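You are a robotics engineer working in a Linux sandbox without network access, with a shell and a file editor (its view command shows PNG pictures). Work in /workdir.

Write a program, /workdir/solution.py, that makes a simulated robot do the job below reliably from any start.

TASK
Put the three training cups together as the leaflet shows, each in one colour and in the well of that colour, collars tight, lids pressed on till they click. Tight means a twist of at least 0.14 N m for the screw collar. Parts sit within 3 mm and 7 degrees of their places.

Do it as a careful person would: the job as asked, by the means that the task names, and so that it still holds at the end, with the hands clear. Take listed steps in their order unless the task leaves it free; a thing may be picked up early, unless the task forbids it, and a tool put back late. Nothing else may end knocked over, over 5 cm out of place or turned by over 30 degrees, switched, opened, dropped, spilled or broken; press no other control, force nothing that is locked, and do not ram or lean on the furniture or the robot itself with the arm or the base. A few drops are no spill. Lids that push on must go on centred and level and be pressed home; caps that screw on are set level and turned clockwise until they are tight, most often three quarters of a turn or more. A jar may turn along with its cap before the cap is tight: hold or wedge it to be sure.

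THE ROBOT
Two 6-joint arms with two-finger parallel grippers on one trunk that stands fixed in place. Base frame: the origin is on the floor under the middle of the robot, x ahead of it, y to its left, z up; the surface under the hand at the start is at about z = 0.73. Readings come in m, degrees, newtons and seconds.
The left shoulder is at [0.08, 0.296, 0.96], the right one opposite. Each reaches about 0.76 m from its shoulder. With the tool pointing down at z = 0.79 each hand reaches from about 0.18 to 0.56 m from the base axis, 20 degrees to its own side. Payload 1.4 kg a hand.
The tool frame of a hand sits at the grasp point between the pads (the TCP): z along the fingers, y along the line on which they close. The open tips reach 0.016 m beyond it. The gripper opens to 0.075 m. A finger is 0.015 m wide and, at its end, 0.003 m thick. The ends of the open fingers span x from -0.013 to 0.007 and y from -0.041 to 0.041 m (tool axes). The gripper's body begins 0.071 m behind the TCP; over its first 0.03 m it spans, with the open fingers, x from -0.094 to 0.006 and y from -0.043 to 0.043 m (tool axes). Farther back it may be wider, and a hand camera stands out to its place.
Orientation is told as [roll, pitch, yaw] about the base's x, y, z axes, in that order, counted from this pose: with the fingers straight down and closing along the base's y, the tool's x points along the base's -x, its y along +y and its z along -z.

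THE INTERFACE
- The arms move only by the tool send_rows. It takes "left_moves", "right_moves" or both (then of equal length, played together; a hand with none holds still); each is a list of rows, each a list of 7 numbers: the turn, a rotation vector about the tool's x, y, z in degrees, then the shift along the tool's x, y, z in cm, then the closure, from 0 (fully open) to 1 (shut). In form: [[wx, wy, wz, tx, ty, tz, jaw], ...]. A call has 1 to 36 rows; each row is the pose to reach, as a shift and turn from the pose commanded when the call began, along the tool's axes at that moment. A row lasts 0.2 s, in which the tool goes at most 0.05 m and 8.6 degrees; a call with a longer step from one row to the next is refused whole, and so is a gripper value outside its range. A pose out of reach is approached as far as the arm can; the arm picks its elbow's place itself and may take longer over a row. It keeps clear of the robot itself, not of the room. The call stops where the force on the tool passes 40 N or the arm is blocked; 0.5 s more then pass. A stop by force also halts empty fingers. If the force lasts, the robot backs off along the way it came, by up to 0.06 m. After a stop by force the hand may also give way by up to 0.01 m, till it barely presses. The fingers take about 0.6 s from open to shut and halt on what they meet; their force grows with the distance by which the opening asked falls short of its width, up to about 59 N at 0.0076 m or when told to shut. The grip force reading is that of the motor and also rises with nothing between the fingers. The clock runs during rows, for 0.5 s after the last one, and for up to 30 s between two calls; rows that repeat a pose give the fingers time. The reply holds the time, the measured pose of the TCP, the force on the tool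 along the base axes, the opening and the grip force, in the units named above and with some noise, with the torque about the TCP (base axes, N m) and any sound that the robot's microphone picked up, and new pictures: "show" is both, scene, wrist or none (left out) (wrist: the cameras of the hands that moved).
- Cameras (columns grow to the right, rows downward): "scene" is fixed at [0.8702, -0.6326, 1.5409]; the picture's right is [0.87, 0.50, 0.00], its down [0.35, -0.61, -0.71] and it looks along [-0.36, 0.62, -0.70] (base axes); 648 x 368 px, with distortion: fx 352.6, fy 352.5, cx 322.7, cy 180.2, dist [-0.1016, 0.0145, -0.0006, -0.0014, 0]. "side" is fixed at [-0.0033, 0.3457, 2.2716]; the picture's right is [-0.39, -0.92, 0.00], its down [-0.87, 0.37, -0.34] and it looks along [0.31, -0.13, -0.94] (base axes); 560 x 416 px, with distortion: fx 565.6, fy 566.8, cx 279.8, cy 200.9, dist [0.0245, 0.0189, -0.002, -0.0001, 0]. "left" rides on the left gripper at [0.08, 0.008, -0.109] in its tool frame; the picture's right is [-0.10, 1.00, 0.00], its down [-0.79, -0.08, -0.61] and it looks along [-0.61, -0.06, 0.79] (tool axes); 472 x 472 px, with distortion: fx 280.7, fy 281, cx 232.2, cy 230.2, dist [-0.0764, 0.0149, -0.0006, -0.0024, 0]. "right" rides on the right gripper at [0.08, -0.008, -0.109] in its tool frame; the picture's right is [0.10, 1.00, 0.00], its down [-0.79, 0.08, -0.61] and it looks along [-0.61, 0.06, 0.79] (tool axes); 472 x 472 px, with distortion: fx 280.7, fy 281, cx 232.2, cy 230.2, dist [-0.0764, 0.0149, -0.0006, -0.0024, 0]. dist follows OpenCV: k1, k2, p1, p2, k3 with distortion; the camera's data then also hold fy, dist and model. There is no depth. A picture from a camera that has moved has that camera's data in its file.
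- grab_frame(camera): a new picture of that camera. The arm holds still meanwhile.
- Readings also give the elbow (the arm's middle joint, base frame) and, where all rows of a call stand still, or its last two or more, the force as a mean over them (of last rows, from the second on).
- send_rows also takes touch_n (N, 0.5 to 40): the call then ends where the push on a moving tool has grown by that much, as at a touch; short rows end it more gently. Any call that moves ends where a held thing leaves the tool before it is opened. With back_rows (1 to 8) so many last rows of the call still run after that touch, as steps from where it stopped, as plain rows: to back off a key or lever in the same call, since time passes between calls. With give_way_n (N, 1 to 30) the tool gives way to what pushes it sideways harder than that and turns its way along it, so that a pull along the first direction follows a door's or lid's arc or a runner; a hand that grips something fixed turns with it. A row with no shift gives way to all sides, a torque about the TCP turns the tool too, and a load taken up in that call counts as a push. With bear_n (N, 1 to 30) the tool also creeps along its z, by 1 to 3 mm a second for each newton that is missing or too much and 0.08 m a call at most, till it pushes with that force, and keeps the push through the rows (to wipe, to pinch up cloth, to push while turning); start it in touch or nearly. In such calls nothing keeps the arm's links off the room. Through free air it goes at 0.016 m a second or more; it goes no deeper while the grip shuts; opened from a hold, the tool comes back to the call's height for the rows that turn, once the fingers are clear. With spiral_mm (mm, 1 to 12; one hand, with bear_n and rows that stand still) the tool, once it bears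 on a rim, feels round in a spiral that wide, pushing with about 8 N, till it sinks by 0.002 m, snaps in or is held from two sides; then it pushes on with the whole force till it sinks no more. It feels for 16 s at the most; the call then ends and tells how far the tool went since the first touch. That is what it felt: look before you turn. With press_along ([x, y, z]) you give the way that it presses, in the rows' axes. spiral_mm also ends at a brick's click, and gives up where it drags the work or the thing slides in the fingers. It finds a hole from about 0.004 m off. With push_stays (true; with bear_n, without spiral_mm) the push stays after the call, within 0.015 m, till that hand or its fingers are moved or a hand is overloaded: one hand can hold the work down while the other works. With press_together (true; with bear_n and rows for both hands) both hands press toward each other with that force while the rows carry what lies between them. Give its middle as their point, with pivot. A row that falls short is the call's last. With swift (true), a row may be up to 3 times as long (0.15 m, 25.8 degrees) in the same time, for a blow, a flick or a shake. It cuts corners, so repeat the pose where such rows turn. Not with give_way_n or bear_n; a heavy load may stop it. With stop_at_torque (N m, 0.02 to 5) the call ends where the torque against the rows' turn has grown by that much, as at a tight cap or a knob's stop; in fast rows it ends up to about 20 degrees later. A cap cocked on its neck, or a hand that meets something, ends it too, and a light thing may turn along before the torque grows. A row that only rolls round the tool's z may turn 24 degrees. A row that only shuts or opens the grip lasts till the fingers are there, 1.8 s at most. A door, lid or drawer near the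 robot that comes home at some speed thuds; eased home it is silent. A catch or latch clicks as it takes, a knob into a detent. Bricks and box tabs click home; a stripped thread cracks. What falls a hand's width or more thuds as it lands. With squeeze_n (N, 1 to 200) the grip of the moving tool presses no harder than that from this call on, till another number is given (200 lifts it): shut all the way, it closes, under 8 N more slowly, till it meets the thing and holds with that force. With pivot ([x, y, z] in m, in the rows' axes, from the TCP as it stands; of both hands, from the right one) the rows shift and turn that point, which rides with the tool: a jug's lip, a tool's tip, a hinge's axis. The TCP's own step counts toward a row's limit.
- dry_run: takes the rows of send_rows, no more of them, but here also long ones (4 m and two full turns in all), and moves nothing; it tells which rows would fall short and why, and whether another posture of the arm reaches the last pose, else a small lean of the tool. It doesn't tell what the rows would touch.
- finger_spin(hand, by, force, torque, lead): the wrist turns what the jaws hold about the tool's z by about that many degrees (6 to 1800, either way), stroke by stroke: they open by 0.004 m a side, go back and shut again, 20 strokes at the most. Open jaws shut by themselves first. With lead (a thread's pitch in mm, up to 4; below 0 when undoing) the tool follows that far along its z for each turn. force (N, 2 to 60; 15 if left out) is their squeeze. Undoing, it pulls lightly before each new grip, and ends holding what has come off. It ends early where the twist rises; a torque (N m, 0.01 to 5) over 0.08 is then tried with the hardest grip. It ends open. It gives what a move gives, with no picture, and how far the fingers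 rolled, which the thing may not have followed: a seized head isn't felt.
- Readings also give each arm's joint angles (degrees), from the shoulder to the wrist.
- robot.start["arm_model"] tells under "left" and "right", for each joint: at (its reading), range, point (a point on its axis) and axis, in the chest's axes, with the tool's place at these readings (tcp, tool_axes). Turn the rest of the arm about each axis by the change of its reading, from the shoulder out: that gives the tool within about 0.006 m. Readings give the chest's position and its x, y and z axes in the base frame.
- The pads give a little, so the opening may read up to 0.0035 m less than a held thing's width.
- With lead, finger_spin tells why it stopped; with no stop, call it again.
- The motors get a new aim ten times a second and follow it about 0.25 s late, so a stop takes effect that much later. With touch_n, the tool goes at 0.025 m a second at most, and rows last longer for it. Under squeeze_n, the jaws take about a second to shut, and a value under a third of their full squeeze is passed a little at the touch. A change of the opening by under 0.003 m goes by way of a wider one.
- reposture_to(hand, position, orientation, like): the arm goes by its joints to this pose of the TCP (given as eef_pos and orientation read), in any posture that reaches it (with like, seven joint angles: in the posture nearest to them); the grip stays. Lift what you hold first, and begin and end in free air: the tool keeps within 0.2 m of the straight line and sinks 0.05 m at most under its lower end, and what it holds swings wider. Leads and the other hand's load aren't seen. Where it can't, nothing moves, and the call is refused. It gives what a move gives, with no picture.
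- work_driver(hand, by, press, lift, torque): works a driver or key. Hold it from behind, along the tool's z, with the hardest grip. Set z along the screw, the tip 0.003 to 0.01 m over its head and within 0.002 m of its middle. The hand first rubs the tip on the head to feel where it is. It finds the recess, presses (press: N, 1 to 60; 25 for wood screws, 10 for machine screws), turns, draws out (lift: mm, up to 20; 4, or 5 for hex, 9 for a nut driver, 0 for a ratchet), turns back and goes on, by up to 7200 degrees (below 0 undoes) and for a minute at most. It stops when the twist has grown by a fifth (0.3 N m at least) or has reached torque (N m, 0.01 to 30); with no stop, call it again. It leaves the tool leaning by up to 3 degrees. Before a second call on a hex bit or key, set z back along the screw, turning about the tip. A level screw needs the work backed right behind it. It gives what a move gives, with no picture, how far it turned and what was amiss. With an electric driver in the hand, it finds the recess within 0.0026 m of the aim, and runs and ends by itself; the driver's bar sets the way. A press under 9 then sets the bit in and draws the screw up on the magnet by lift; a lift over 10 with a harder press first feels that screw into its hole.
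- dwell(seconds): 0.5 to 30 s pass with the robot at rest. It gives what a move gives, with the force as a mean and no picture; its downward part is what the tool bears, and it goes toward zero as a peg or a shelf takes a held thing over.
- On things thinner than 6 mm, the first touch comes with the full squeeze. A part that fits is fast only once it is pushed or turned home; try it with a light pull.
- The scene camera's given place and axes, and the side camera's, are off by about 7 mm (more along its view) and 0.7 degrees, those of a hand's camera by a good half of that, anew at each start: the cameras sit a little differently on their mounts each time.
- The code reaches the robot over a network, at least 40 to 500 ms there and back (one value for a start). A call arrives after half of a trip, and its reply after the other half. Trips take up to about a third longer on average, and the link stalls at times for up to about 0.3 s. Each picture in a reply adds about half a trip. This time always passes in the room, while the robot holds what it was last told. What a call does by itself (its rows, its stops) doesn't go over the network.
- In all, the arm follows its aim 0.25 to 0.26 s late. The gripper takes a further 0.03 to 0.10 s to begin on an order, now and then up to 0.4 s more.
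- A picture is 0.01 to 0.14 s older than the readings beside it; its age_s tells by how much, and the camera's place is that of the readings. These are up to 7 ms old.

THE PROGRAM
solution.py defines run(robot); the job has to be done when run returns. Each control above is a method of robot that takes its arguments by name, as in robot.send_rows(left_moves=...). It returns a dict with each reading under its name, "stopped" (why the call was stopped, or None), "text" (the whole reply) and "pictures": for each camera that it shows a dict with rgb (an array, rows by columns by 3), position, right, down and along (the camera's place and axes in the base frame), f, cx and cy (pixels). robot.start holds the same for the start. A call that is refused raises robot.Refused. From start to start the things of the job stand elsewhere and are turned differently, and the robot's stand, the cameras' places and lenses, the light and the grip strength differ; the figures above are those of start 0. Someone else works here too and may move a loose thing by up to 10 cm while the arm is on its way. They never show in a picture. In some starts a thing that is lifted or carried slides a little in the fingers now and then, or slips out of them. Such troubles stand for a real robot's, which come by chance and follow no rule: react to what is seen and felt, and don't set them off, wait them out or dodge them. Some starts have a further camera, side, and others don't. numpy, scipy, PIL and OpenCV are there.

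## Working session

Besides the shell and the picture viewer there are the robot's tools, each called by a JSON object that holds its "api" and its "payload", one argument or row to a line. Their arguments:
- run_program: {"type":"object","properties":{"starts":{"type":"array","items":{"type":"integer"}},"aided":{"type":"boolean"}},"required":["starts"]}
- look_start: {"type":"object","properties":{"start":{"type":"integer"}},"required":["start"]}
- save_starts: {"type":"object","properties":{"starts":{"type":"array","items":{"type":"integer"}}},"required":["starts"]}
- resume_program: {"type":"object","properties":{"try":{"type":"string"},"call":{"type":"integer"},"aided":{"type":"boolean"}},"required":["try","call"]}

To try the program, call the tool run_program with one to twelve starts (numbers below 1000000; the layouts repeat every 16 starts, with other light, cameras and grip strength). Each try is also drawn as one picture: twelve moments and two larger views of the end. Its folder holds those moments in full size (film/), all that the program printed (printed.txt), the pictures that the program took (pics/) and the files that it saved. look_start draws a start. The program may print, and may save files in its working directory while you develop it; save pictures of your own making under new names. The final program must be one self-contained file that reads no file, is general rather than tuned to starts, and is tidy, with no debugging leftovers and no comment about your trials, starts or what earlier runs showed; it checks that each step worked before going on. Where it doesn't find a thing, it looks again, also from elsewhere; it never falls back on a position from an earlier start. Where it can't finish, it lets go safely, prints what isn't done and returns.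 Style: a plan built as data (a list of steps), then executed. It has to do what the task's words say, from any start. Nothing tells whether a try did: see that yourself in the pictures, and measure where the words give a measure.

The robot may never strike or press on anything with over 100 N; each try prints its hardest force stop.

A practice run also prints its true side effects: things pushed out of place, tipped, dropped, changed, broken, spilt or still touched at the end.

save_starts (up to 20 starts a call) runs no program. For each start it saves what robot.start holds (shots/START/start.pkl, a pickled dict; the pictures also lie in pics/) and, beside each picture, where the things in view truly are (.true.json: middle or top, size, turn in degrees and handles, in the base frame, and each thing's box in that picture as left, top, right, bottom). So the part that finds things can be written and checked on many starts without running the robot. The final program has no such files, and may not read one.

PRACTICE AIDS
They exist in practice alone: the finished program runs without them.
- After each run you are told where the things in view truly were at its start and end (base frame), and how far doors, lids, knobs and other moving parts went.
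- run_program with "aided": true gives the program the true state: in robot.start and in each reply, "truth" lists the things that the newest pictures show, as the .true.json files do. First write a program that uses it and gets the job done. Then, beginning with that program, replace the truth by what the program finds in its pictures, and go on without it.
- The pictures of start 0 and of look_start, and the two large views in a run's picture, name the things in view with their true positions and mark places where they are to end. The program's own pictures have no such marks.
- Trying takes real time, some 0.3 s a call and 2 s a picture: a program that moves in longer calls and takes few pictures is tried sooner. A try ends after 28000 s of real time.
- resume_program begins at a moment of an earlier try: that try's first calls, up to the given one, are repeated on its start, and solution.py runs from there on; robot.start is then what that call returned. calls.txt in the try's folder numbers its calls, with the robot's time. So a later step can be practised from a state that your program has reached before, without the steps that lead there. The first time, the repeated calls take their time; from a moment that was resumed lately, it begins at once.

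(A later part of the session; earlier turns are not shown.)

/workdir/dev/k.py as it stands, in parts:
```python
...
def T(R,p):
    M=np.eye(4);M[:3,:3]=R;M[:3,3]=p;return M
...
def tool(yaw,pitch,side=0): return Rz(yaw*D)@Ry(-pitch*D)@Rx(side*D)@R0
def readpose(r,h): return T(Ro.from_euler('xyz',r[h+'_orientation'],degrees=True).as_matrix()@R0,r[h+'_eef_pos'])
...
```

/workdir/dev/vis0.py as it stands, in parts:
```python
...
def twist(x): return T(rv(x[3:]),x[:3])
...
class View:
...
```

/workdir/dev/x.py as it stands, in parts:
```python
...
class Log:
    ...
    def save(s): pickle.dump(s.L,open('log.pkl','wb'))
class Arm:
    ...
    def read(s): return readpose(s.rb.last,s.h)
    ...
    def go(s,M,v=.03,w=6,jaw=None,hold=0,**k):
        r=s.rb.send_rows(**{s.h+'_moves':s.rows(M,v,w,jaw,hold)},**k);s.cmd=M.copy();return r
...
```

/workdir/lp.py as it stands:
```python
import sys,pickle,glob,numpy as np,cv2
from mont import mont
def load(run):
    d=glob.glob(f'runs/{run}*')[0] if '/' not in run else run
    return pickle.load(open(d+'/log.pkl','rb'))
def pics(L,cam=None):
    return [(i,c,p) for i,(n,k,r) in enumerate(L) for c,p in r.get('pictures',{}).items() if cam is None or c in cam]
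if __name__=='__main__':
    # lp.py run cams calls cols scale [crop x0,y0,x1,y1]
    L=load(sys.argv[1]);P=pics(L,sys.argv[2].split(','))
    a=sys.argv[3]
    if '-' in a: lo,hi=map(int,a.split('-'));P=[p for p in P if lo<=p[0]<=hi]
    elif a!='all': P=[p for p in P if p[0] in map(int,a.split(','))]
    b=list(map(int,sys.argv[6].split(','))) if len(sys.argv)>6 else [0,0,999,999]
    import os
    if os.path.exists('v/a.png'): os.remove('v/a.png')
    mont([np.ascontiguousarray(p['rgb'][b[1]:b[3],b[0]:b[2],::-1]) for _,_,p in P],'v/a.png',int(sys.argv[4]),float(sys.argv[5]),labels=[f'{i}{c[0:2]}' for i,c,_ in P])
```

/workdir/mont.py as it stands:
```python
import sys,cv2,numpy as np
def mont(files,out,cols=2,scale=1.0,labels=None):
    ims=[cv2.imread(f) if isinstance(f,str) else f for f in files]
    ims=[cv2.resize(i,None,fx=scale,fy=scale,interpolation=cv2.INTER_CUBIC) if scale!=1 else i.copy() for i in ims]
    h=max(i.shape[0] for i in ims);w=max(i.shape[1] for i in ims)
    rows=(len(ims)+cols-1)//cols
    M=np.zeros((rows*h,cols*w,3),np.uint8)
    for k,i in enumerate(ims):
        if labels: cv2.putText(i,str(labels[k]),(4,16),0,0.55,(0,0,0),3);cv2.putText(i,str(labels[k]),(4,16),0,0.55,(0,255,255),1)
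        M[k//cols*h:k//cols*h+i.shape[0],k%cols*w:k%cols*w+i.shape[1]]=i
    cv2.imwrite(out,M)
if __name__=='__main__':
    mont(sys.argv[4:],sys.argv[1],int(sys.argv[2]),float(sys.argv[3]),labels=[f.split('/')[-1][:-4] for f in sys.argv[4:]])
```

```bash
cd /workdir; cat > t5.py <<'E'
from t2 import *
from scipy.optimize import least_squares
ALL=pickle.load(open('cams.pkl','rb'))
def links(h,q):
    s=SG[h];q=np.radians(q);A=[];P=[]
    R=Rz(-s*q[0]);p=np.array([.06,.3*s,.96]);A.append([0,0,-s]);P.append(p);p=p+R@[.02,0,0]
    A.append(R[:,1]);P.append(p);R=R@Ry(q[1]);p=p+R@[0,0,.264]
    A.append(R[:,1]);P.append(p);R=R@Ry(q[2]-math.pi/2);p=p+R@[.245,0,.06]
    A.append(R[:,1]);P.append(p);R=R@Ry(q[3]-math.pi/2);p=p+R@[0,0,-.074]
    A.append(s*R[:,0]);P.append(p);R=R@Rx(s*(q[4]-math.pi/2));A.append(s*R[:,2]);P.append(p)
    return np.array(A,float),np.array(P)
for runs in (['003','004_start0'],['004_start3'],['004_start10'],['004_start13']):
  for h in SG:
    Dt=[]
    for run in runs:
        L=load(run)
        for i,c,M,q,H in ALL[run][1]:
            C=np.linalg.inv(H)
            if c==h and q>.45 and np.sqrt(np.trace(C[3:,3:]))<.5*D:
                v=View(L[i][2]['pictures'][c]);X=readpose(L[i][2],h)
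                Dt.append((run,i,v.nom,M,H,ik(h,X)[0],X))
    print(runs,h,len(Dt))
    if '-v' in sys.argv and runs[0]=='003':
      for run,i,N,M,H,q,X in Dt:
        Xt=M@inv(N)@X
        print(i,np.round(q),np.round((Xt-X)[:3,3]*1000,1),np.round(vr(Xt[:3,:3]@X[:3,:3].T)/D,1),np.round(ik(h,Xt)[0]-q,1))
    pickle.dump(Dt,open(f'dt_{runs[-1]}_{h}.pkl','wb'))
E
python3 t5.py -v
```

```text
['003', '004_start0'] left 40
1 [ 8. 25. 87. 67. 90.  8.] [-2.  -1.7  2.8] [0.  2.4 0.1] [ 0.1  1.8 -2.9  3.4 -0.3  0.2]
2 [21. 34. 78. 58. 90.  1.] [-3.7  3.6  0.1] [0.7 2.5 0.2] [-0.4  1.5 -2.3  3.4 -0.3 -0.1]
3 [33. 41. 71. 53. 90.  2.] [-3.5  6.5 -1.6] [1.4 2.3 0.1] [-0.4  1.3 -2.   3.4 -0.1 -0.3]
4 [30. 38. 81. 33. 90.  0.] [-4.9  5.  -6. ] [ 1.5  2.7 -0.1] [-0.3  1.4 -1.9  3.5 -0.2 -0.3]
5 [31. 49. 56. 39. 88. -3.] [-4.   8.1 -6.2] [1.8 2.7 0.3] [-0.5  1.7 -2.8  4.4  0.  -0.2]
6 [ 36.  46.  61.  58.  79. -32.] [-2.7 10.9 -3.6] [1.9 2.3 0.3] [-0.8  1.3 -1.7  3.5  0.1 -0.5]
7 [ 29.  33.  81.  53. 105.  47.] [-2.9  1.8 -2.5] [ 1.3  2.4 -0.1] [-0.   2.  -2.8  3.5 -0.1 -0.1]
8 [ 6. 42. 65. 53. 93.  6.] [-4.3 -2.4 -2.5] [0.1 2.9 0.1] [ 0.3  2.4 -3.9  4.5 -0.1  0.4]
9 [ 0. 40. 69. 37. 90.  0.] [-4.5 -3.8 -7.1] [-0.5  3.2 -0.1] [ 0.3  2.2 -3.3  4.3 -0.3  0.5]
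10 [-13.  43.  56.  71.  90.  -3.] [-3.  -7.   0.2] [-1.   2.4  0.2] [ 0.6  2.1 -3.7  4.1 -0.4  0.8]
11 [-7. 37. 72. 81. 91. -7.] [ 1.  -3.2  3.5] [-0.8  2.2  0.5] [ 0.2  2.6 -4.2  4.  -0.7  0.5]
12 [ 3. 29. 94. 77. 89.  3.] [ 2.3 -1.4  5. ] [-0.1  1.9  0.3] [ 0.   1.8 -3.   3.  -0.3  0.3]
13 [ 26.  20. 110.  51.  89.   6.] [-1.5  3.5  2.2] [1.  2.1 0.2] [-0.5  1.3 -1.9  2.9  0.  -0.2]
14 [ -0.   3. 107.  71.  90.  -0.] [-1.7 -2.3  2.1] [-0.5  2.  -0.1] [ 0.2  1.5 -1.6  2.2 -0.5  0.1]
2 [-12.   5. 105.  71.  90. -12.] [-1.1 -4.4  1.9] [-1.2  2.2  0.1] [ 0.4  1.7 -1.8  2.5 -0.7  0.5]
3 [-12.   5. 105.  71.  90. -12.] [-1.2 -4.9  1.9] [-1.2  2.1  0. ] [ 0.5  1.6 -1.8  2.5 -0.7  0.5]
4 [-12.   5. 105.  71.  90. -12.] [-1.  -4.8  2. ] [-1.1  2.1  0. ] [ 0.5  1.7 -1.9  2.5 -0.7  0.5]
5 [-12.   5. 105.  71.  90. -12.] [-0.6 -4.2  1.6] [-1.3  2.3  0.1] [ 0.3  1.9 -2.   2.6 -0.8  0.4]
6 [-31.  17. 103.  53.  63. -64.] [-2.6 -7.9  0.1] [-2.   2.2  0.1] [ 0.6  1.1 -1.4  2.8 -0.5  0.9]
7 [ 18.  43.  63.  74.  78. -31.] [-2.5  4.1  2.1] [0.5 2.3 0.2] [-0.5  1.8 -3.2  3.8 -0.2 -0.3]
8 [14. 31. 78. 73. 88. 27.] [-0.2 -0.6  2.5] [0.3 2.2 0.1] [-0.   2.2 -3.5  3.5 -0.2  0. ]
9 [ 45.  26.  84.  53. 100.  21.] [-2.9  7.9 -3.6] [2.1 1.9 0.1] [-0.4  1.  -0.9  2.6  0.  -0.4]
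10 [17. 31. 77. 65. 96. 42.] [-1.5  0.4  0.7] [0.8 2.6 0.2] [-0.   2.4 -3.8  4.1 -0.   0.1]
11 [ 27.  -6. 125.  40.  88.  19.] [-3.6  5.2 -2.6] [1.2 2.3 0.3] [-0.6  1.2 -0.9  2.3 -0.  -0.3]
12 [ 45.  22.  96.  63. 116.  68.] [ 0.7  4.8 -1.2] [2.  1.5 0.4] [-0.5  1.8 -1.9  2.6  0.4 -0.1]
13 [ 52.  41.  68.  60. 107.  27.] [-0.3  9.6 -3.5] [2.4 1.6 0.3] [-0.6  1.2 -1.3  2.8  0.2 -0.4]
14 [ 21. -24. 143.  35. 105.  46.] [-3.2  1.  -5. ] [ 0.8  2.3 -0.1] [-0.1  1.8 -0.6  1.2 -0.2 -0.1]
15 [ 32.   8. 114.  40.  91. -12.] [-3.8  7.4 -3. ] [1.2 2.1 0.2] [-0.8  0.8 -0.6  2.2 -0.2 -0.5]
16 [ 17.  42.  64.  69.  94. -12.] [-3.7  1.7  1. ] [0.4 2.5 0.1] [-0.2  1.9 -3.3  3.9 -0.4 -0.1]
17 [22. 51. 49. 77. 90. 24.] [-1.9  4.1  1.1] [1.  2.4 0.3] [-0.4  3.  -5.4  5.  -0.  -0.1]
18 [ 12.  33.  79.  72.  86. -27.] [-1.8  1.3  2.7] [0.2 2.4 0.1] [-0.3  1.9 -3.   3.6 -0.3 -0.2]
19 [ 34.  36.  67.  64. 105.  43.] [-1.3  5.3 -2.1] [1.3 2.4 0.2] [-0.5  2.  -3.   3.6 -0.3 -0.3]
20 [ -1.  54.  45.  83.  80. -54.] [-3.1 -0.7  2.2] [-0.3  2.5  0.2] [-0.   3.4 -6.4  5.5 -0.3  0.2]
21 [ 19.  22.  99.  42.  81. -27.] [-5.2  4.4 -2.4] [0.6 2.7 0.1] [-0.5  1.2 -1.4  3.  -0.4 -0.3]
22 [-12.  28.  84.  59.  66. -42.] [-4.6 -4.1  0.8] [-0.7  2.7  0.2] [ 0.4  1.4 -2.2  3.4 -0.   0.7]
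23 [ 17.  14. 101.  52.  70. -47.] [-5.1  5.8 -1.9] [0.6 2.6 0.3] [-0.8  1.  -1.1  2.8 -0.3 -0.5]
24 [-1. 42. 58. 80. 87.  0.] [-1.5 -3.5  2.9] [-0.4  2.4  0.1] [ 0.3  2.8 -4.9  4.6 -0.4  0.3]
25 [26. 37. 74. 71. 94. 31.] [-1.1  1.9  1.5] [1.1 2.  0.3] [-0.1  1.9 -3.   3.4  0.1  0.1]
26 [  9.  14. 110.  41.  93. -50.] [-4.5  1.1 -2.4] [-0.2  2.8 -0. ] [-0.4  1.4 -1.7  3.  -0.7 -0.3]
27 [  9.  50.  52.  74.  62. -54.] [-4.2  5.7  0.3] [0.2 2.7 0.4] [-0.7  2.2 -3.9  4.6 -0.2 -0.3]
['003', '004_start0'] right 22
15 [-10.  25. 101.  54.  90. -10.] [ 0.9 -3.5  5. ] [-0.6  1.6  2.6] [ 0.2  1.1 -2.6  2.8  0.9 -2.4]
16 [-8. 44. 76. 60. 90. -8.] [ 1.4 -3.5  4.8] [-0.9  1.5  2.6] [ 0.2  1.5 -3.4  3.3  1.  -2.3]
21 [15. 47. 69. 55. 91.  5.] [ 1.  -5.9  3.1] [-2.5  1.4  2.7] [ 0.1  1.9 -4.1  4.1  1.6 -2.8]
22 [32. 41. 76. 49. 90.  2.] [  4.8 -10.3   1.7] [-3.2  0.3  2.3] [-0.4  1.5 -3.   3.3  1.9 -3.2]
23 [ 37.  50.  55.  62.  82. -31.] [ 9.3 -8.3  1.6] [-2.9 -0.4  2.2] [-0.5  3.1 -6.1  4.8  1.9 -3.2]
26 [  8.  37. 101.  52.  89.   7.] [ 4.5 -5.7  5.3] [-1.1  0.9  3. ] [ 0.   1.  -2.8  2.8  1.5 -2.8]
33 [ 5. 33. 78. 69. 96. 57.] [-5.1 -3.6  4.9] [-1.7  1.7  2.6] [ 0.4  0.5 -1.9  2.9  1.6 -2.3]
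34 [ 30.  45.  58.  77.  81. -13.] [ 8.5 -8.5  3.1] [-2.4 -0.2  2.4] [-0.4  2.8 -5.6  4.1  2.2 -2.9]
35 [-10. -11. 130.  42.  87.  -7.] [-2.6 -2.9  1.1] [-1.5  1.5  2.2] [ 0.3  0.6 -1.   1.7  1.  -2.3]
36 [ 42.  15.  99.  52.  97. -14.] [ 8.7 -8.1  5.3] [-3.3  0.1  2.3] [-0.7  1.7 -3.1  3.2  1.8 -3.5]
37 [ 23.  17. 104.  53. 108.  54.] [-3.7 -5.4  5.4] [-2.9  1.6  2.7] [ 0.5  0.5 -1.7  3.   1.9 -2.4]
39 [-16.  33.  85.  50.  67. -34.] [ 1.  -1.3  0. ] [-1.1  1.1  2.1] [ 0.4  1.5 -2.7  2.8  1.  -2.1]
41 [ 10.  22. 101.  47.  80. -33.] [ 4.7 -4.9  2.9] [-2.   0.8  2.4] [ 0.   1.8 -3.3  3.1  1.4 -2.7]
45 [ 21.   9. 108.  47. 106.  65.] [-6.8 -5.3  1. ] [-3.3  1.5  2.4] [ 0.7  0.2 -0.7  2.5  2.  -2.3]
46 [41. 48. 51. 72. 92. -5.] [ 8.2 -9.5  2.9] [-3.2 -0.3  2.3] [-0.4  2.8 -5.4  4.4  2.3 -3.1]
47 [ 15.  -7. 129.  31.  92.  12.] [-1.3 -7.5  0.2] [-3.   0.9  2. ] [-0.1  0.6 -1.   1.9  1.5 -3.1]
48 [23. 46. 64. 71. 74. 21.] [  4.7 -10.7   0.9] [-2.2 -0.3  2.5] [-0.5  1.7 -3.5  3.2  2.3 -2.9]
49 [ 10.  28.  85.  68.  97. -28.] [ 6.1 -1.5  6.4] [-1.5  1.7  2.8] [ 0.4  2.4 -4.6  3.8  1.2 -2.4]
50 [ 22.  19.  99.  38.  84. -36.] [ 6.2 -7.3  1.6] [-2.7  0.7  1.9] [-0.5  2.  -3.4  3.5  1.2 -3.1]
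51 [ 15.  16. 102.  53.  91.   1.] [ 1.9 -6.3  4.1] [-2.3  1.   2.7] [ 0.   1.2 -2.5  2.8  1.5 -3. ]
53 [ 11.  12. 114.  42.  94.  16.] [-1.5 -6.5  3.5] [-2.3  1.2  2.5] [ 0.   0.5 -1.5  2.4  1.4 -2.8]
54 [45. 28. 83. 56. 96. 12.] [  7.1 -11.    2.3] [-3.5 -0.5  2.2] [-0.6  1.2 -2.2  2.7  2.2 -3.3]
['004_start3'] left 15
['004_start3'] right 22
['004_start10'] left 22
['004_start10'] right 22
['004_start13'] left 10
['004_start13'] right 18
```

```bash
cd /workdir; cat > t6.py <<'E'
from t2 import *
from scipy.optimize import least_squares
exec(open('t5.py').read().split("for runs in")[0].split("ALL=pickle.load(open('cams.pkl','rb'))")[1])
def model(h,q,X,N,x,mode):
    A,P=links(h,q);dq=np.zeros(6)
    if mode>=1: dq=x[6:12].copy()
    if mode>=2:
        com=X[:3,3]-X[:3,2]*.13
        tq=lambda j,p:np.cross(p-P[j],[0,0,-1])@A[j]
        dq[1]+=x[12]*(tq(1,P[2])*.6+tq(1,P[3])*.5+tq(1,com)*.5)/1.6;dq[2]+=x[13]*(tq(2,P[3])*.5+tq(2,com)*.5);dq[3]+=x[14]*tq(3,com);dq[4]+=x[15]*tq(4,com)
    E=np.eye(4)
    for j in range(6):
        R=rv(A[j]*dq[j]);E=E@T(R,P[j]-R@P[j])
    if mode>=3: E=T(np.eye(3),P[0])@twist(x[16:22])@T(np.eye(3),-P[0])@E
    return E@X@twist(x[:6])@inv(X)@N
for f in sorted(glob.glob('dt_*.pkl')):
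    Dt=pickle.load(open(f,'rb'));h=f.split('_')[-1][:-4]
    for mode in (0,1,2,3):
        sig=np.r_[[.01]*3,[.07]*3,[.03]*6,[.2]*4,[.003]*3,[.01]*3]
        Ws=[np.linalg.cholesky(np.linalg.inv(np.linalg.inv(H)+np.diag([.0003**2]*3+[.001**2]*3))).T for _,_,N,M,H,q,X in Dt]
        def errs(x):
            o=[]
            for _,_,N,M,H,q,X in Dt:
                Dl=inv(model(h,q,X,N,x,mode))@M;o.append(np.r_[Dl[:3,3],vr(Dl[:3,:3])])
            return np.array(o)
        r=least_squares(lambda x:np.r_[np.concatenate([W@e for W,e in zip(Ws,errs(x))]),x/sig],np.zeros(22),loss='soft_l1',x_scale=sig)
        e=errs(r.x);pt=e[:,:3]+np.cross(e[:,3:],[0,0,.2]);x=r.x
        print(f[7:-4],mode,'cost %.0f'%r.cost,'pt',np.round(1.48*np.median(abs(pt),0)*1000,2),'ang',np.round(1.48*np.median(abs(e[:,3:]),0)/D,2),*((np.round(x[:3]*1000,1),np.round(x[3:6]/D,1),np.round(x[6:12]/D,1),np.round(x[12:16]/D,1)) if mode in(1,2) else ()))
E
python3 t6.py
```

```text
start0_left 0 cost 1598 pt [5.28 4.03 1.62] ang [0.57 0.97 0.97]
start0_left 1 cost 652 pt [3.55 1.71 1.28] ang [0.25 0.25 0.16] [-2.8 -2.  -6.4] [ 0.  -0.2  0.3] [-0.5  1.5 -0.7  1.9 -0.3 -0. ] [0. 0. 0. 0.]
start0_left 2 cost 597 pt [3.85 1.3  1.41] ang [0.27 0.25 0.13] [-2.3 -1.9 -4.8] [0.1 0.  0.3] [-0.5  1.9 -4.   2.1 -0.2 -0. ] [-1.8 13.3  2.2  6.8]
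start0_left 3 cost 143 pt [0.68 0.42 0.43] ang [0.12 0.19 0.09]
start0_right 0 cost 628 pt [4.05 3.45 0.68] ang [0.56 0.67 0.81]
start0_right 1 cost 419 pt [3.85 2.78 1.02] ang [0.51 0.35 0.24] [-2.2 -4.1 -6.3] [ 0.5 -0.2 -2.2] [ 0.2  1.5 -1.4  1.8  1.2 -0.5] [0. 0. 0. 0.]
start0_right 2 cost 370 pt [4.68 1.61 1.2 ] ang [0.39 0.33 0.23] [-2.2 -4.5 -8.7] [ 0.2 -0.5 -2. ] [ 0.3  2.7 -3.7  1.5  1.5 -0.4] [-3.4  9.9 -1.9 -8.4]
start0_right 3 cost 93 pt [0.92 0.44 0.69] ang [0.14 0.25 0.12]
start10_left 0 cost 218 pt [1.28 0.64 0.94] ang [0.25 0.48 0.35]
start10_left 1 cost 120 pt [0.77 0.73 0.58] ang [0.12 0.3  0.13] [-5.4 -3.1  1. ] [-0.2 -0.6  0.4] [ 0.1 -0.3  0.9 -1.2  0.2 -0. ] [0. 0. 0. 0.]
start10_left 2 cost 109 pt [0.88 0.5  0.42] ang [0.13 0.31 0.18] [-4.5 -3.2  2.8] [-0.2 -0.4  0.4] [ 0.1 -0.9  0.5 -0.9  0.3 -0. ] [1.7 1.1 4.3 5. ]
start10_left 3 cost 82 pt [0.85 0.48 0.37] ang [0.13 0.17 0.18]
start10_right 0 cost 982 pt [4.83 6.32 1.49] ang [1.2  0.66 0.84]
start10_right 1 cost 428 pt [4.88 1.65 1.08] ang [0.5  0.31 0.36] [ 0.9  6.2 -1.2] [ 0.5  0.1 -0.7] [-0.4  2.3 -2.2  2.4  2.3 -0. ] [0. 0. 0. 0.]
start10_right 2 cost 391 pt [4.13 1.21 0.86] ang [0.28 0.31 0.32] [0.4 5.2 3.1] [ 0.5  0.2 -0.6] [-0.4  1.8 -4.5  2.8  2.2 -0. ] [-0.5 10.3  6.1 -6.5]
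start10_right 3 cost 69 pt [0.43 0.46 0.28] ang [0.07 0.17 0.05]
start13_left 0 cost 459 pt [4.32 5.06 2.62] ang [0.53 1.16 1.35]
start13_left 1 cost 144 pt [1.45 3.38 1.19] ang [0.19 0.23 0.13] [-3.9  1.3 -5.8] [-0.3  0.1 -0.1] [-1.   2.1 -1.2  2.1 -0.3 -0. ] [0. 0. 0. 0.]
start13_left 2 cost 100 pt [1.01 0.83 0.58] ang [0.12 0.27 0.11] [-2.2  1.4 -6.3] [-0.4  0.2 -0.1] [-1.   4.2 -6.2  1.9 -0.3 -0. ] [-6.1 20.  -1.3  3.6]
start13_left 3 cost 33 pt [0.58 0.34 0.19] ang [0.04 0.11 0.05]
start13_right 0 cost 380 pt [1.36 1.86 1.93] ang [1.29 0.41 0.44]
start13_right 1 cost 191 pt [1.98 1.08 1.03] ang [0.28 0.31 0.26] [-3.8  7.  -4.9] [-0.1 -0.6 -2.7] [ 0.8  0.9 -0.8  0.6  2.2 -0.3] [0. 0. 0. 0.]
start13_right 2 cost 186 pt [1.81 0.82 1.36] ang [0.26 0.3  0.3 ] [-4.   7.  -5.7] [-0.1 -0.7 -2.8] [ 0.8  1.4 -2.9  0.6  2.2 -0.3] [-1.2  8.9 -3.1 -4. ]
start13_right 3 cost 50 pt [0.54 0.35 0.23] ang [0.13 0.1  0.08]
start3_left 0 cost 195 pt [2.54 1.11 0.74] ang [0.53 0.49 0.63]
start3_left 1 cost 68 pt [0.83 1.58 0.75] ang [0.23 0.18 0.11] [ 2.7  0.6 -3.9] [-0.2 -0.6 -1.4] [-0.1  0.   0.6 -1.3 -0.5  0.2] [0. 0. 0. 0.]
start3_left 2 cost 50 pt [0.53 0.59 0.79] ang [0.24 0.21 0.18] [ 2.8  0.4 -3.3] [-0.1 -0.5 -1.3] [-0.1 -1.   0.1 -1.4 -0.4  0.2] [2.8 2.7 0.7 4.3]
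start3_left 3 cost 37 pt [0.65 0.68 0.41] ang [0.22 0.18 0.13]
start3_right 0 cost 312 pt [2.29 1.2  0.77] ang [0.35 0.3  0.27]
start3_right 1 cost 151 pt [1.79 1.18 0.58] ang [0.29 0.2  0.21] [ 4.2  1.9 -3.3] [-0.2  0.1  2.2] [-0.3  0.3  0.1  0.3  0.5  0.4] [0. 0. 0. 0.]
start3_right 2 cost 143 pt [1.93 0.91 0.7 ] ang [0.28 0.18 0.17] [ 4.9  1.9 -1.9] [-0.3  0.2  2.2] [-0.3  0.  -1.2  0.5  0.5  0.4] [0.6 5.1 4.  6.9]
start3_right 3 cost 85 pt [0.91 0.53 0.36] ang [0.24 0.13 0.15]
```

```bash
cd /workdir; python3 - <<'E'
s=open('t6.py').read()
s=s.replace("if mode>=2:","if mode in(3,5):").replace("for mode in (0,1,2,3)","for mode in (2,3,4,5)").replace("if mode>=3: E=T(np.eye(3),P[0])@twist(x[16:22])","if mode>=2: E=T(np.eye(3),P[0])@twist(x[16:22]*np.r_[1,1,1,[mode>=4]*3])").replace("[.003]*3,[.01]*3]","[.03]*3,[.03]*3]").replace("if mode in(1,2) else ()","").replace("np.round(x[12:16]/D,1))","np.round(x[12:16]/D,1),np.round(x[16:19]*1000,1),np.round(x[19:22]/D,1))").replace("np.r_[[.01]*3,[.07]*3","np.r_[[.004]*3,[.01]*3")
open('t6.py','w').write(s)
E
python3 t6.py | sed 's/  */ /g; s/\[ /[/g; s/ \]/]/g'
```

```text
start0_left 2 cost 258 pt [1.08 0.49 0.66] ang [0.26 0.26 0.2] [1.1 -2.4 -8.] [-0. -0.4 0.] [0. -0.1 0.4 2.7 -0.2 0.2] [-0. 0. -0. 0.] [12.2 0.5 -7.7] [0. 0. 0.]
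start0_left 3 cost 182 pt [0.76 0.43 0.56] ang [0.1 0.27 0.15] [3. -2.4 -3.7] [0. -0. 0.] [0. -1.2 1.3 3.3 -0.2 0.2] [2.3 -4.3 12. 8.] [13.5 0.2 -6.2] [0. 0. 0.]
start0_left 4 cost 205 pt [0.93 0.41 0.59] ang [0.23 0.19 0.12] [1.1 -2.3 -7.6] [0. -0.2 -0.] [0.1 0.5 0.2 2.7 -0.4 0.3] [-0. 0. -0. -0.] [11.3 1.7 -8.6] [0.1 -0.8 -0.1]
start0_left 5 cost 138 pt [0.67 0.41 0.42] ang [0.12 0.19 0.09] [2.7 -2.3 -3.9] [0.1 0.1 -0.] [0. -0.5 0.8 3.1 -0.3 0.3] [2. -2.4 10.3 7.8] [12.4 0.8 -6.8] [-0. -0.7 -0.]
start0_right 2 cost 199 pt [1.11 0.7 0.47] ang [0.38 0.47 0.39] [0.2 -5. -10.7] [0.2 -0.7 -0.1] [0.3 0.1 0.5 1.8 1.5 -2.3] [-0. -0. 0. 0.] [12. 4.5 -4.3] [0. 0. 0.]
start0_right 3 cost 156 pt [0.9 0.45 0.76] ang [0.15 0.37 0.22] [0.7 -5.2 -8.3] [0.1 -0.3 -0.1] [0.2 -2.3 1. 2.4 1.5 -2.4] [4.6 -0.5 8.1 6.6] [13.8 6.3 -7.6] [0. 0. 0.]
start0_right 4 cost 107 pt [1.13 0.4 0.64] ang [0.22 0.23 0.13] [-0.6 -5.2 -10.7] [0.1 -0.4 -0.1] [0.1 1.3 0.1 2.1 1.3 -2.3] [-0. -0. 0. -0.] [9.1 4.3 -9.] [0.1 -1.5 0.1]
start0_right 5 cost 89 pt [0.91 0.43 0.59] ang [0.15 0.24 0.12] [0.4 -5.3 -8.2] [0.1 -0.2 -0.1] [0.1 -0.1 0.6 2.5 1.3 -2.4] [2.4 -1.8 7.9 5.9] [10.5 5.3 -9.1] [0.1 -1.3 0.1]
start10_left 2 cost 113 pt [0.72 0.54 0.38] ang [0.11 0.29 0.13] [-5.9 -2.9 1.1] [-0.2 -0.6 0.1] [-0.1 -0. 0.8 -1.3 0.2 -0.5] [0. -0. 0. 0.] [-1.8 -1.2 0.9] [0. 0. 0.]
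start10_left 3 cost 105 pt [0.89 0.71 0.61] ang [0.11 0.31 0.17] [-5.1 -3.1 2.] [-0.2 -0.4 0.1] [-0. -0.8 0.2 -0.8 0.3 -0.5] [1.6 1.2 4.5 4.7] [-1.1 -1.1 -1.5] [0. 0. 0.]
start10_left 4 cost 92 pt [0.68 0.54 0.43] ang [0.13 0.16 0.15] [-6.1 -3.2 1.2] [-0.1 -0.3 0.1] [0. 0.5 0.7 -1.4 0.1 -0.4] [0. 0. 0. 0.] [-2.7 0.1 -0.5] [0. -0.7 -0.]
start10_left 5 cost 82 pt [0.86 0.49 0.42] ang [0.14 0.17 0.17] [-4.9 -3.2 2.5] [-0.1 -0. 0.1] [0. -0.1 0.3 -0.8 0.2 -0.4] [1.6 0. 6.1 8.2] [-2.1 0.1 -2.7] [-0.1 -0.8 -0.]
start10_right 2 cost 210 pt [1.05 1.33 0.47] ang [0.28 0.46 0.38] [1.8 4.4 -3.9] [0.2 -0.3 -0.] [0.4 0.2 0.5 2.6 2.5 0.2] [0. 0. -0. -0.] [14.3 4.7 -4.3] [0. 0. 0.]
start10_right 3 cost 135 pt [0.68 0.63 0.4] ang [0.14 0.38 0.2] [1.6 4.1 -1.5] [0.4 0.1 -0.] [0.1 -2.2 -1.2 3.2 2.4 -0.] [4. 7.5 3.5 3.4] [13.5 6.8 -10.1] [0. 0. 0.]
start10_right 4 cost 95 pt [0.96 0.5 0.29] ang [0.17 0.18 0.1] [0.7 3.3 -3.3] [0.2 0. -0.] [0.2 0.7 0.1 3. 2.1 0.3] [0. -0. -0. -0.] [11.8 3.8 -9.3] [-0. -1.2 0.2]
start10_right 5 cost 62 pt [0.48 0.45 0.3] ang [0.07 0.17 0.06] [1.4 3.5 -1.7] [0.3 0.2 -0.] [0.1 -0.8 0.7 3.4 2.1 0.2] [2.9 -2.8 6.2 6.8] [12.3 4.9 -11.5] [-0. -1. 0.1]
start13_left 2 cost 61 pt [1.22 0.9 0.39] ang [0.2 0.24 0.18] [0.5 1.8 -7.1] [-0.4 -0.1 -0.1] [-0.6 -0.5 0.4 3.2 -0.4 0.5] [-0. 0. 0. -0.] [14.2 -2.2 -12.8] [0. 0. 0.]
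start13_left 3 cost 51 pt [0.58 0.57 0.22] ang [0.09 0.19 0.17] [3.1 1.5 -2.6] [-0.2 0.2 -0.1] [-0.6 -1.3 -0.4 4. -0.1 0.4] [2.1 0.8 13.8 6.6] [14.8 -3.5 -11.5] [0. 0. 0.]
start13_left 4 cost 32 pt [0.44 0.37 0.33] ang [0.14 0.13 0.1] [-0.5 1.6 -6.8] [-0.2 0.2 -0.1] [-0.2 0.2 0.2 3.2 -0.7 0.8] [0. 0. 0. 0.] [13. 0.8 -13.8] [0.3 -0.9 0.2]
start13_left 5 cost 25 pt [0.54 0.23 0.08] ang [0.05 0.11 0.06] [1.5 1.1 -4.6] [-0.2 0.4 -0.1] [-0.1 -0.5 1.7 4.2 -0.7 0.8] [1.4 -9.2 11. 8.8] [14.7 0.7 -16.1] [0.3 -0.9 0.1]
start13_right 2 cost 112 pt [0.59 0.43 0.81] ang [0.28 0.35 0.32] [-2.7 6.8 -7.8] [-0.3 -0.7 -0.2] [0.5 0.2 0.2 0.5 2.3 -3.1] [-0. -0. -0. -0.] [5.4 5.4 -2.3] [0. 0. 0.]
start13_right 3 cost 91 pt [0.73 0.53 0.3] ang [0.21 0.3 0.24] [-2.6 6.5 -7.5] [-0.3 -0.3 -0.2] [0.5 -1.3 -0.2 1.1 2.4 -3.1] [3.3 1.4 3.1 3.6] [5.9 6.6 -6.4] [0. 0. 0.]
start13_right 4 cost 58 pt [0.85 0.5 0.42] ang [0.16 0.14 0.12] [-3.5 6.2 -7.5] [-0.4 -0.2 -0.2] [0.2 1.1 -0.3 0.7 2.1 -3.] [-0. -0. 0. 0.] [2.4 5.5 -5.8] [-0.1 -1.1 0.2]
start13_right 5 cost 49 pt [0.55 0.35 0.21] ang [0.13 0.1 0.09] [-3. 6.2 -6.1] [-0.4 -0.1 -0.2] [0.2 0.2 -0.4 1.2 2.2 -3.1] [1.7 0.2 4.6 1.3] [3. 6.2 -7.] [-0. -1. 0.2]
start3_left 2 cost 56 pt [0.77 0.66 0.65] ang [0.23 0.18 0.08] [1.5 1.7 -4.8] [-0.1 -0.6 -0.1] [-0.3 0.3 -0. -1.1 -0.5 1.3] [-0. -0. 0. 0.] [-3. -0.5 -1.5] [0. 0. 0.]
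start3_left 3 cost 45 pt [0.6 0.52 0.39] ang [0.2 0.17 0.12] [1.6 1.7 -5.4] [-0.1 -0.5 -0.1] [-0.3 -0.9 -0.2 -0.7 -0.4 1.3] [2.5 1.1 1.6 2.] [-1.6 -1. -5.4] [0. 0. 0.]
start3_left 4 cost 47 pt [0.75 0.74 0.69] ang [0.17 0.22 0.08] [1.1 1.9 -5.2] [0.1 -0.5 -0.1] [-0.2 0.6 -0.3 -0.9 -0.6 1.3] [-0. -0. 0. 0.] [-3.8 -0.3 -3.8] [0.2 -0.4 0.2]
start3_left 5 cost 36 pt [0.64 0.6 0.41] ang [0.23 0.16 0.13] [1.2 1.8 -5.9] [0.1 -0.5 -0.1] [-0.2 -1. 0.3 -0.5 -0.6 1.3] [2.6 -1.7 1.7 1.3] [-2.1 -1. -8.] [0.2 -0.3 0.2]
start3_right 2 cost 110 pt [1.05 0.4 0.38] ang [0.3 0.13 0.18] [5.1 -0. -5.8] [-0.3 -0.1 0.2] [-0. -0. 0.4 0.5 0.5 2.7] [0. -0. -0. -0.] [4.4 -0. -2.7] [0. 0. 0.]
start3_right 3 cost 88 pt [0.94 0.53 0.41] ang [0.2 0.12 0.15] [5.6 0.2 -6.] [-0.2 0.3 0.2] [-0.1 -1.5 0.6 1.3 0.5 2.6] [2.8 -1.5 4.3 7.9] [5.7 0.9 -8.1] [0. 0. 0.]
start3_right 4 cost 108 pt [1.05 0.5 0.36] ang [0.29 0.11 0.15] [5.2 -0.1 -5.7] [-0.3 -0.1 0.2] [-0. -0.3 0.4 0.6 0.5 2.7] [0. 0. -0. 0.] [4.5 0.3 -2.5] [-0.2 0.2 -0.]
start3_right 5 cost 84 pt [0.85 0.56 0.38] ang [0.25 0.14 0.15] [5.9 0.1 -5.6] [-0.2 0.2 0.2] [-0. -2. 0.8 1.5 0.5 2.6] [3.2 -2.3 5.8 8.9] [6.3 1.2 -7.9] [-0.1 0.3 -0.]
```

```bash
cd /workdir
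cat > solution.py <<'E'
import sys,os
sys.path.insert(0,'/workdir/dev')
from x import *
def run(robot):
    rb=Log(robot)
    try:
        L=Arm(rb,'left');R=Arm(rb,'right')
        L.go(T(tool(0,0),[.40,.12,.93]),hold=2)
        R.go(T(tool(60,40),[.36,-.08,.93]),hold=2)
        R.go(T(tool(90,52),[.38,.02,.95]),hold=2,show='wrist')
        R.go(T(tool(90,52),[.42,-.05,1.0]),hold=2,show='wrist')
        L.go(T(tool(-80,0),[.42,.19,.94]),hold=2)
        rb.grab_frame(camera='right')
        R.go(T(tool(90,52),[.42,.0,.95]),hold=2,show='wrist')
        L.go(T(tool(70,0),[.42,.14,.94]),hold=2)
        rb.grab_frame(camera='right')
        L.go(T(tool(0,0),[.3,.3,.96]),hold=2)
        R.go(T(tool(0,10),[.33,-.25,.92]),hold=2)
        R.go(T(tool(0,40),[.30,-.25,.85]),hold=2,show='wrist')
        R.go(T(tool(-10,44),[.32,-.28,.775]),hold=2,show='wrist')
        R.go(T(tool(-10,44),[.32,-.28,.85]),hold=2)
        R.go(T(tool(-10,48),[.46,-.33,.85]),hold=2)
        R.go(T(tool(-10,48),[.47,-.345,.80]),hold=2,show='wrist')
        R.go(T(tool(-10,48),[.46,-.33,.85]),hold=2)
    finally: rb.save()
E
```

```text
(no output)
```

{"api": "run_program", "payload": {
  "starts": [0],
  "aided": true
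}}

```text
start 0: the program ran to its end; ended at 42 s after 17 calls; force stops 0; side effects: none; picture: runs/005_start0/film.png
truly, at the start (base frame, m): training cup middle [0.405, 0.454, 0.79], turned -77.0 degrees; handle ring middle [0.656, -0.068, 0.764], turned -144.0 degrees; drinking spout middle [0.367, -0.252, 0.749], turned 122.0 degrees; training cup middle [0.343, 0.296, 0.779], turned 71.0 degrees; handle ring middle [0.578, 0.271, 0.77], turned -17.0 degrees; drinking spout middle [0.346, -0.11, 0.749], turned -109.0 degrees; training cup middle [0.532, 0.405, 0.79], turned 134.0 degrees; handle ring middle [0.342, 0.166, 0.759], turned -153.0 degrees; drinking spout middle [0.379, -0.382, 0.754], turned -5.0 degrees; screw collar middle [0.688, -0.251, 0.75], turned -44.0 degrees; cup lid middle [0.595, -0.383, 0.758], turned 44.0 degrees; screw collar middle [0.685, -0.344, 0.751], turned -126.0 degrees; cup lid middle [0.558, -0.097, 0.758], turned 89.0 degrees; screw collar middle [0.484, -0.358, 0.753], turned 65.0 degrees; cup lid middle [0.515, -0.182, 0.758], turned -132.0 degrees; cup holder middle [0.455, 0.04, 0.754], turned -90.0 degrees
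truly, at the end (base frame, m): training cup middle [0.405, 0.454, 0.79], turned -77.0 degrees; handle ring middle [0.656, -0.068, 0.764], turned -144.0 degrees; drinking spout middle [0.367, -0.252, 0.749], turned 122.0 degrees; training cup middle [0.343, 0.296, 0.779], turned 71.0 degrees; handle ring middle [0.578, 0.271, 0.77], turned -17.0 degrees; drinking spout middle [0.346, -0.11, 0.749], turned -109.0 degrees; training cup middle [0.532, 0.405, 0.79], turned 134.0 degrees; handle ring middle [0.342, 0.166, 0.759], turned -153.0 degrees; drinking spout middle [0.379, -0.382, 0.754], turned -5.0 degrees; screw collar middle [0.688, -0.251, 0.75], turned -44.0 degrees; cup lid middle [0.595, -0.383, 0.758], turned 44.0 degrees; screw collar middle [0.685, -0.344, 0.751], turned -126.0 degrees; cup lid middle [0.558, -0.097, 0.758], turned 89.0 degrees; screw collar middle [0.484, -0.358, 0.753], turned 65.0 degrees; cup lid middle [0.515, -0.182, 0.758], turned -132.0 degrees; cup holder middle [0.455, 0.04, 0.754], turned -90.0 degrees
```

```bash
cd /workdir; python3 -c "
from lp import *
L=load('005');P=pics(L,['right'])[1:]
mont([np.ascontiguousarray((255*(p['rgb'][:380,:,::-1]/255.)**.7).astype('uint8')) for i,c,p in P],'v/a.png',4,1,labels=[i for i,c,p in P])
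for i,(n,k,r) in enumerate(L):
    if r['stopped']: print(i,r['stopped'])
print(L[6][2].keys())
"
```

```text
dict_keys(['stopped', 'text', 'taken', 'truth', 'pictures'])
```

View /workdir/v/a.png

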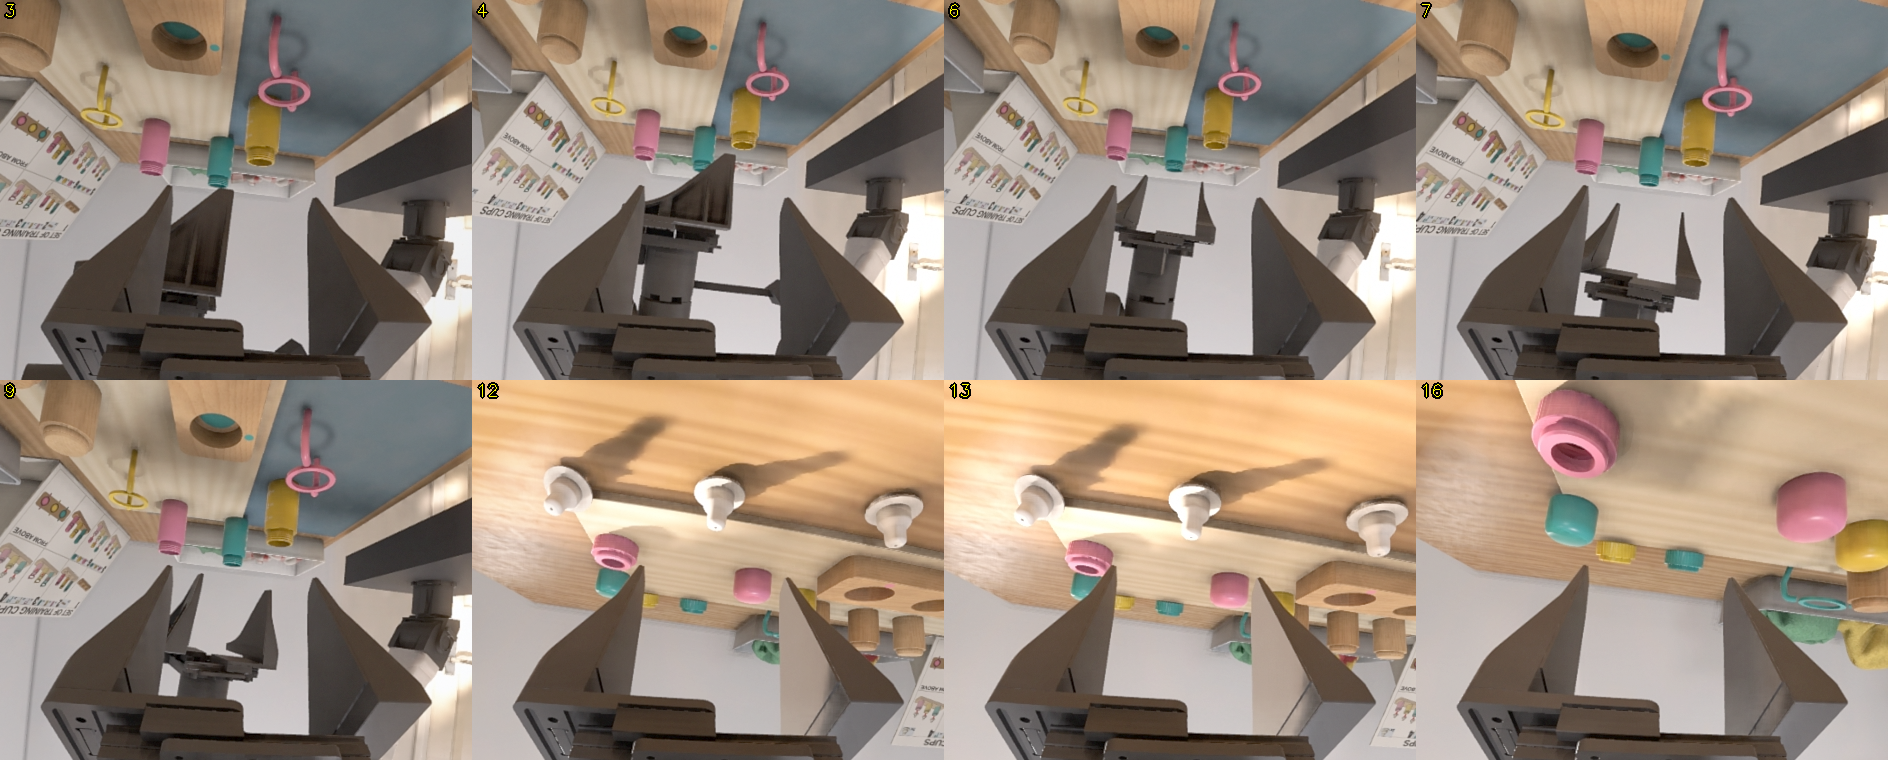

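```bash
cd /workdir; python3 -c "
from lp import *
L=load('005')
for i in (12,13): print([l for l in L[i][2]['text'].split('\n') if not l.startswith('left') and not l.startswith('chest')])
print(L[6][2]['text'],L[6][2]['taken'])
def c(i,x,y,w): return cv2.resize((255*(L[i][2]['pictures']['right']['rgb'][y-w:y+w,x-w:x+w,::-1]/255.)**.6).astype('uint8'),(600,600),interpolation=cv2.INTER_CUBIC)
mont([c(4,240,240,100),c(7,230,270,75),c(13,250,130,37)],'v/a.png',3,1)
"
```

```text
['time_s: 33.4', 'right_eef_pos: [0.3004, -0.2502, 0.8511]', 'right_orientation: [0.1, -39.7, 0.1]', 'right_contact_force: [0.5, 0.1, 0.2]', 'right_mean force: [1.03, -0.26, 0.34]', 'right_wrist_torque: [-0.02, 0.02, 0.03]', 'right_gripper_width: 0.0749', 'right_grip_force: 0.0', 'right_joint angles: [16.4, -22.7, 0.0, 159.8, 4.3, 100.2, 12.6]', 'right_elbow: [-0.0185, -0.324, 1.2052]', "right joints allow a turn about the tool's z of: [110.0, -140.0]"]
['time_s: 34.7', 'right_eef_pos: [0.3043, -0.2539, 0.8393]', 'right_orientation: [0.3, -40.9, -1.3]', 'right_contact_force: [-1.7, 1.2, 1.7]', 'right_wrist_torque: [0.03, 0.06, -0.01]', 'right_gripper_width: 0.0749', 'right_grip_force: 0.1', 'right_joint angles: [15.5, -19.7, 0.0, 162.2, -2.2, 100.6, 12.9]', 'right_elbow: [-0.0077, -0.3182, 1.2081]', "right hand out of reach, approached as far as the arm can: row 1 (row 1: the arm would meet the robot's body; short by 0.013 m and 2.0 degrees)", "right joints allow a turn about the tool's z of: [100.0, -140.0]"]
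taken 
```

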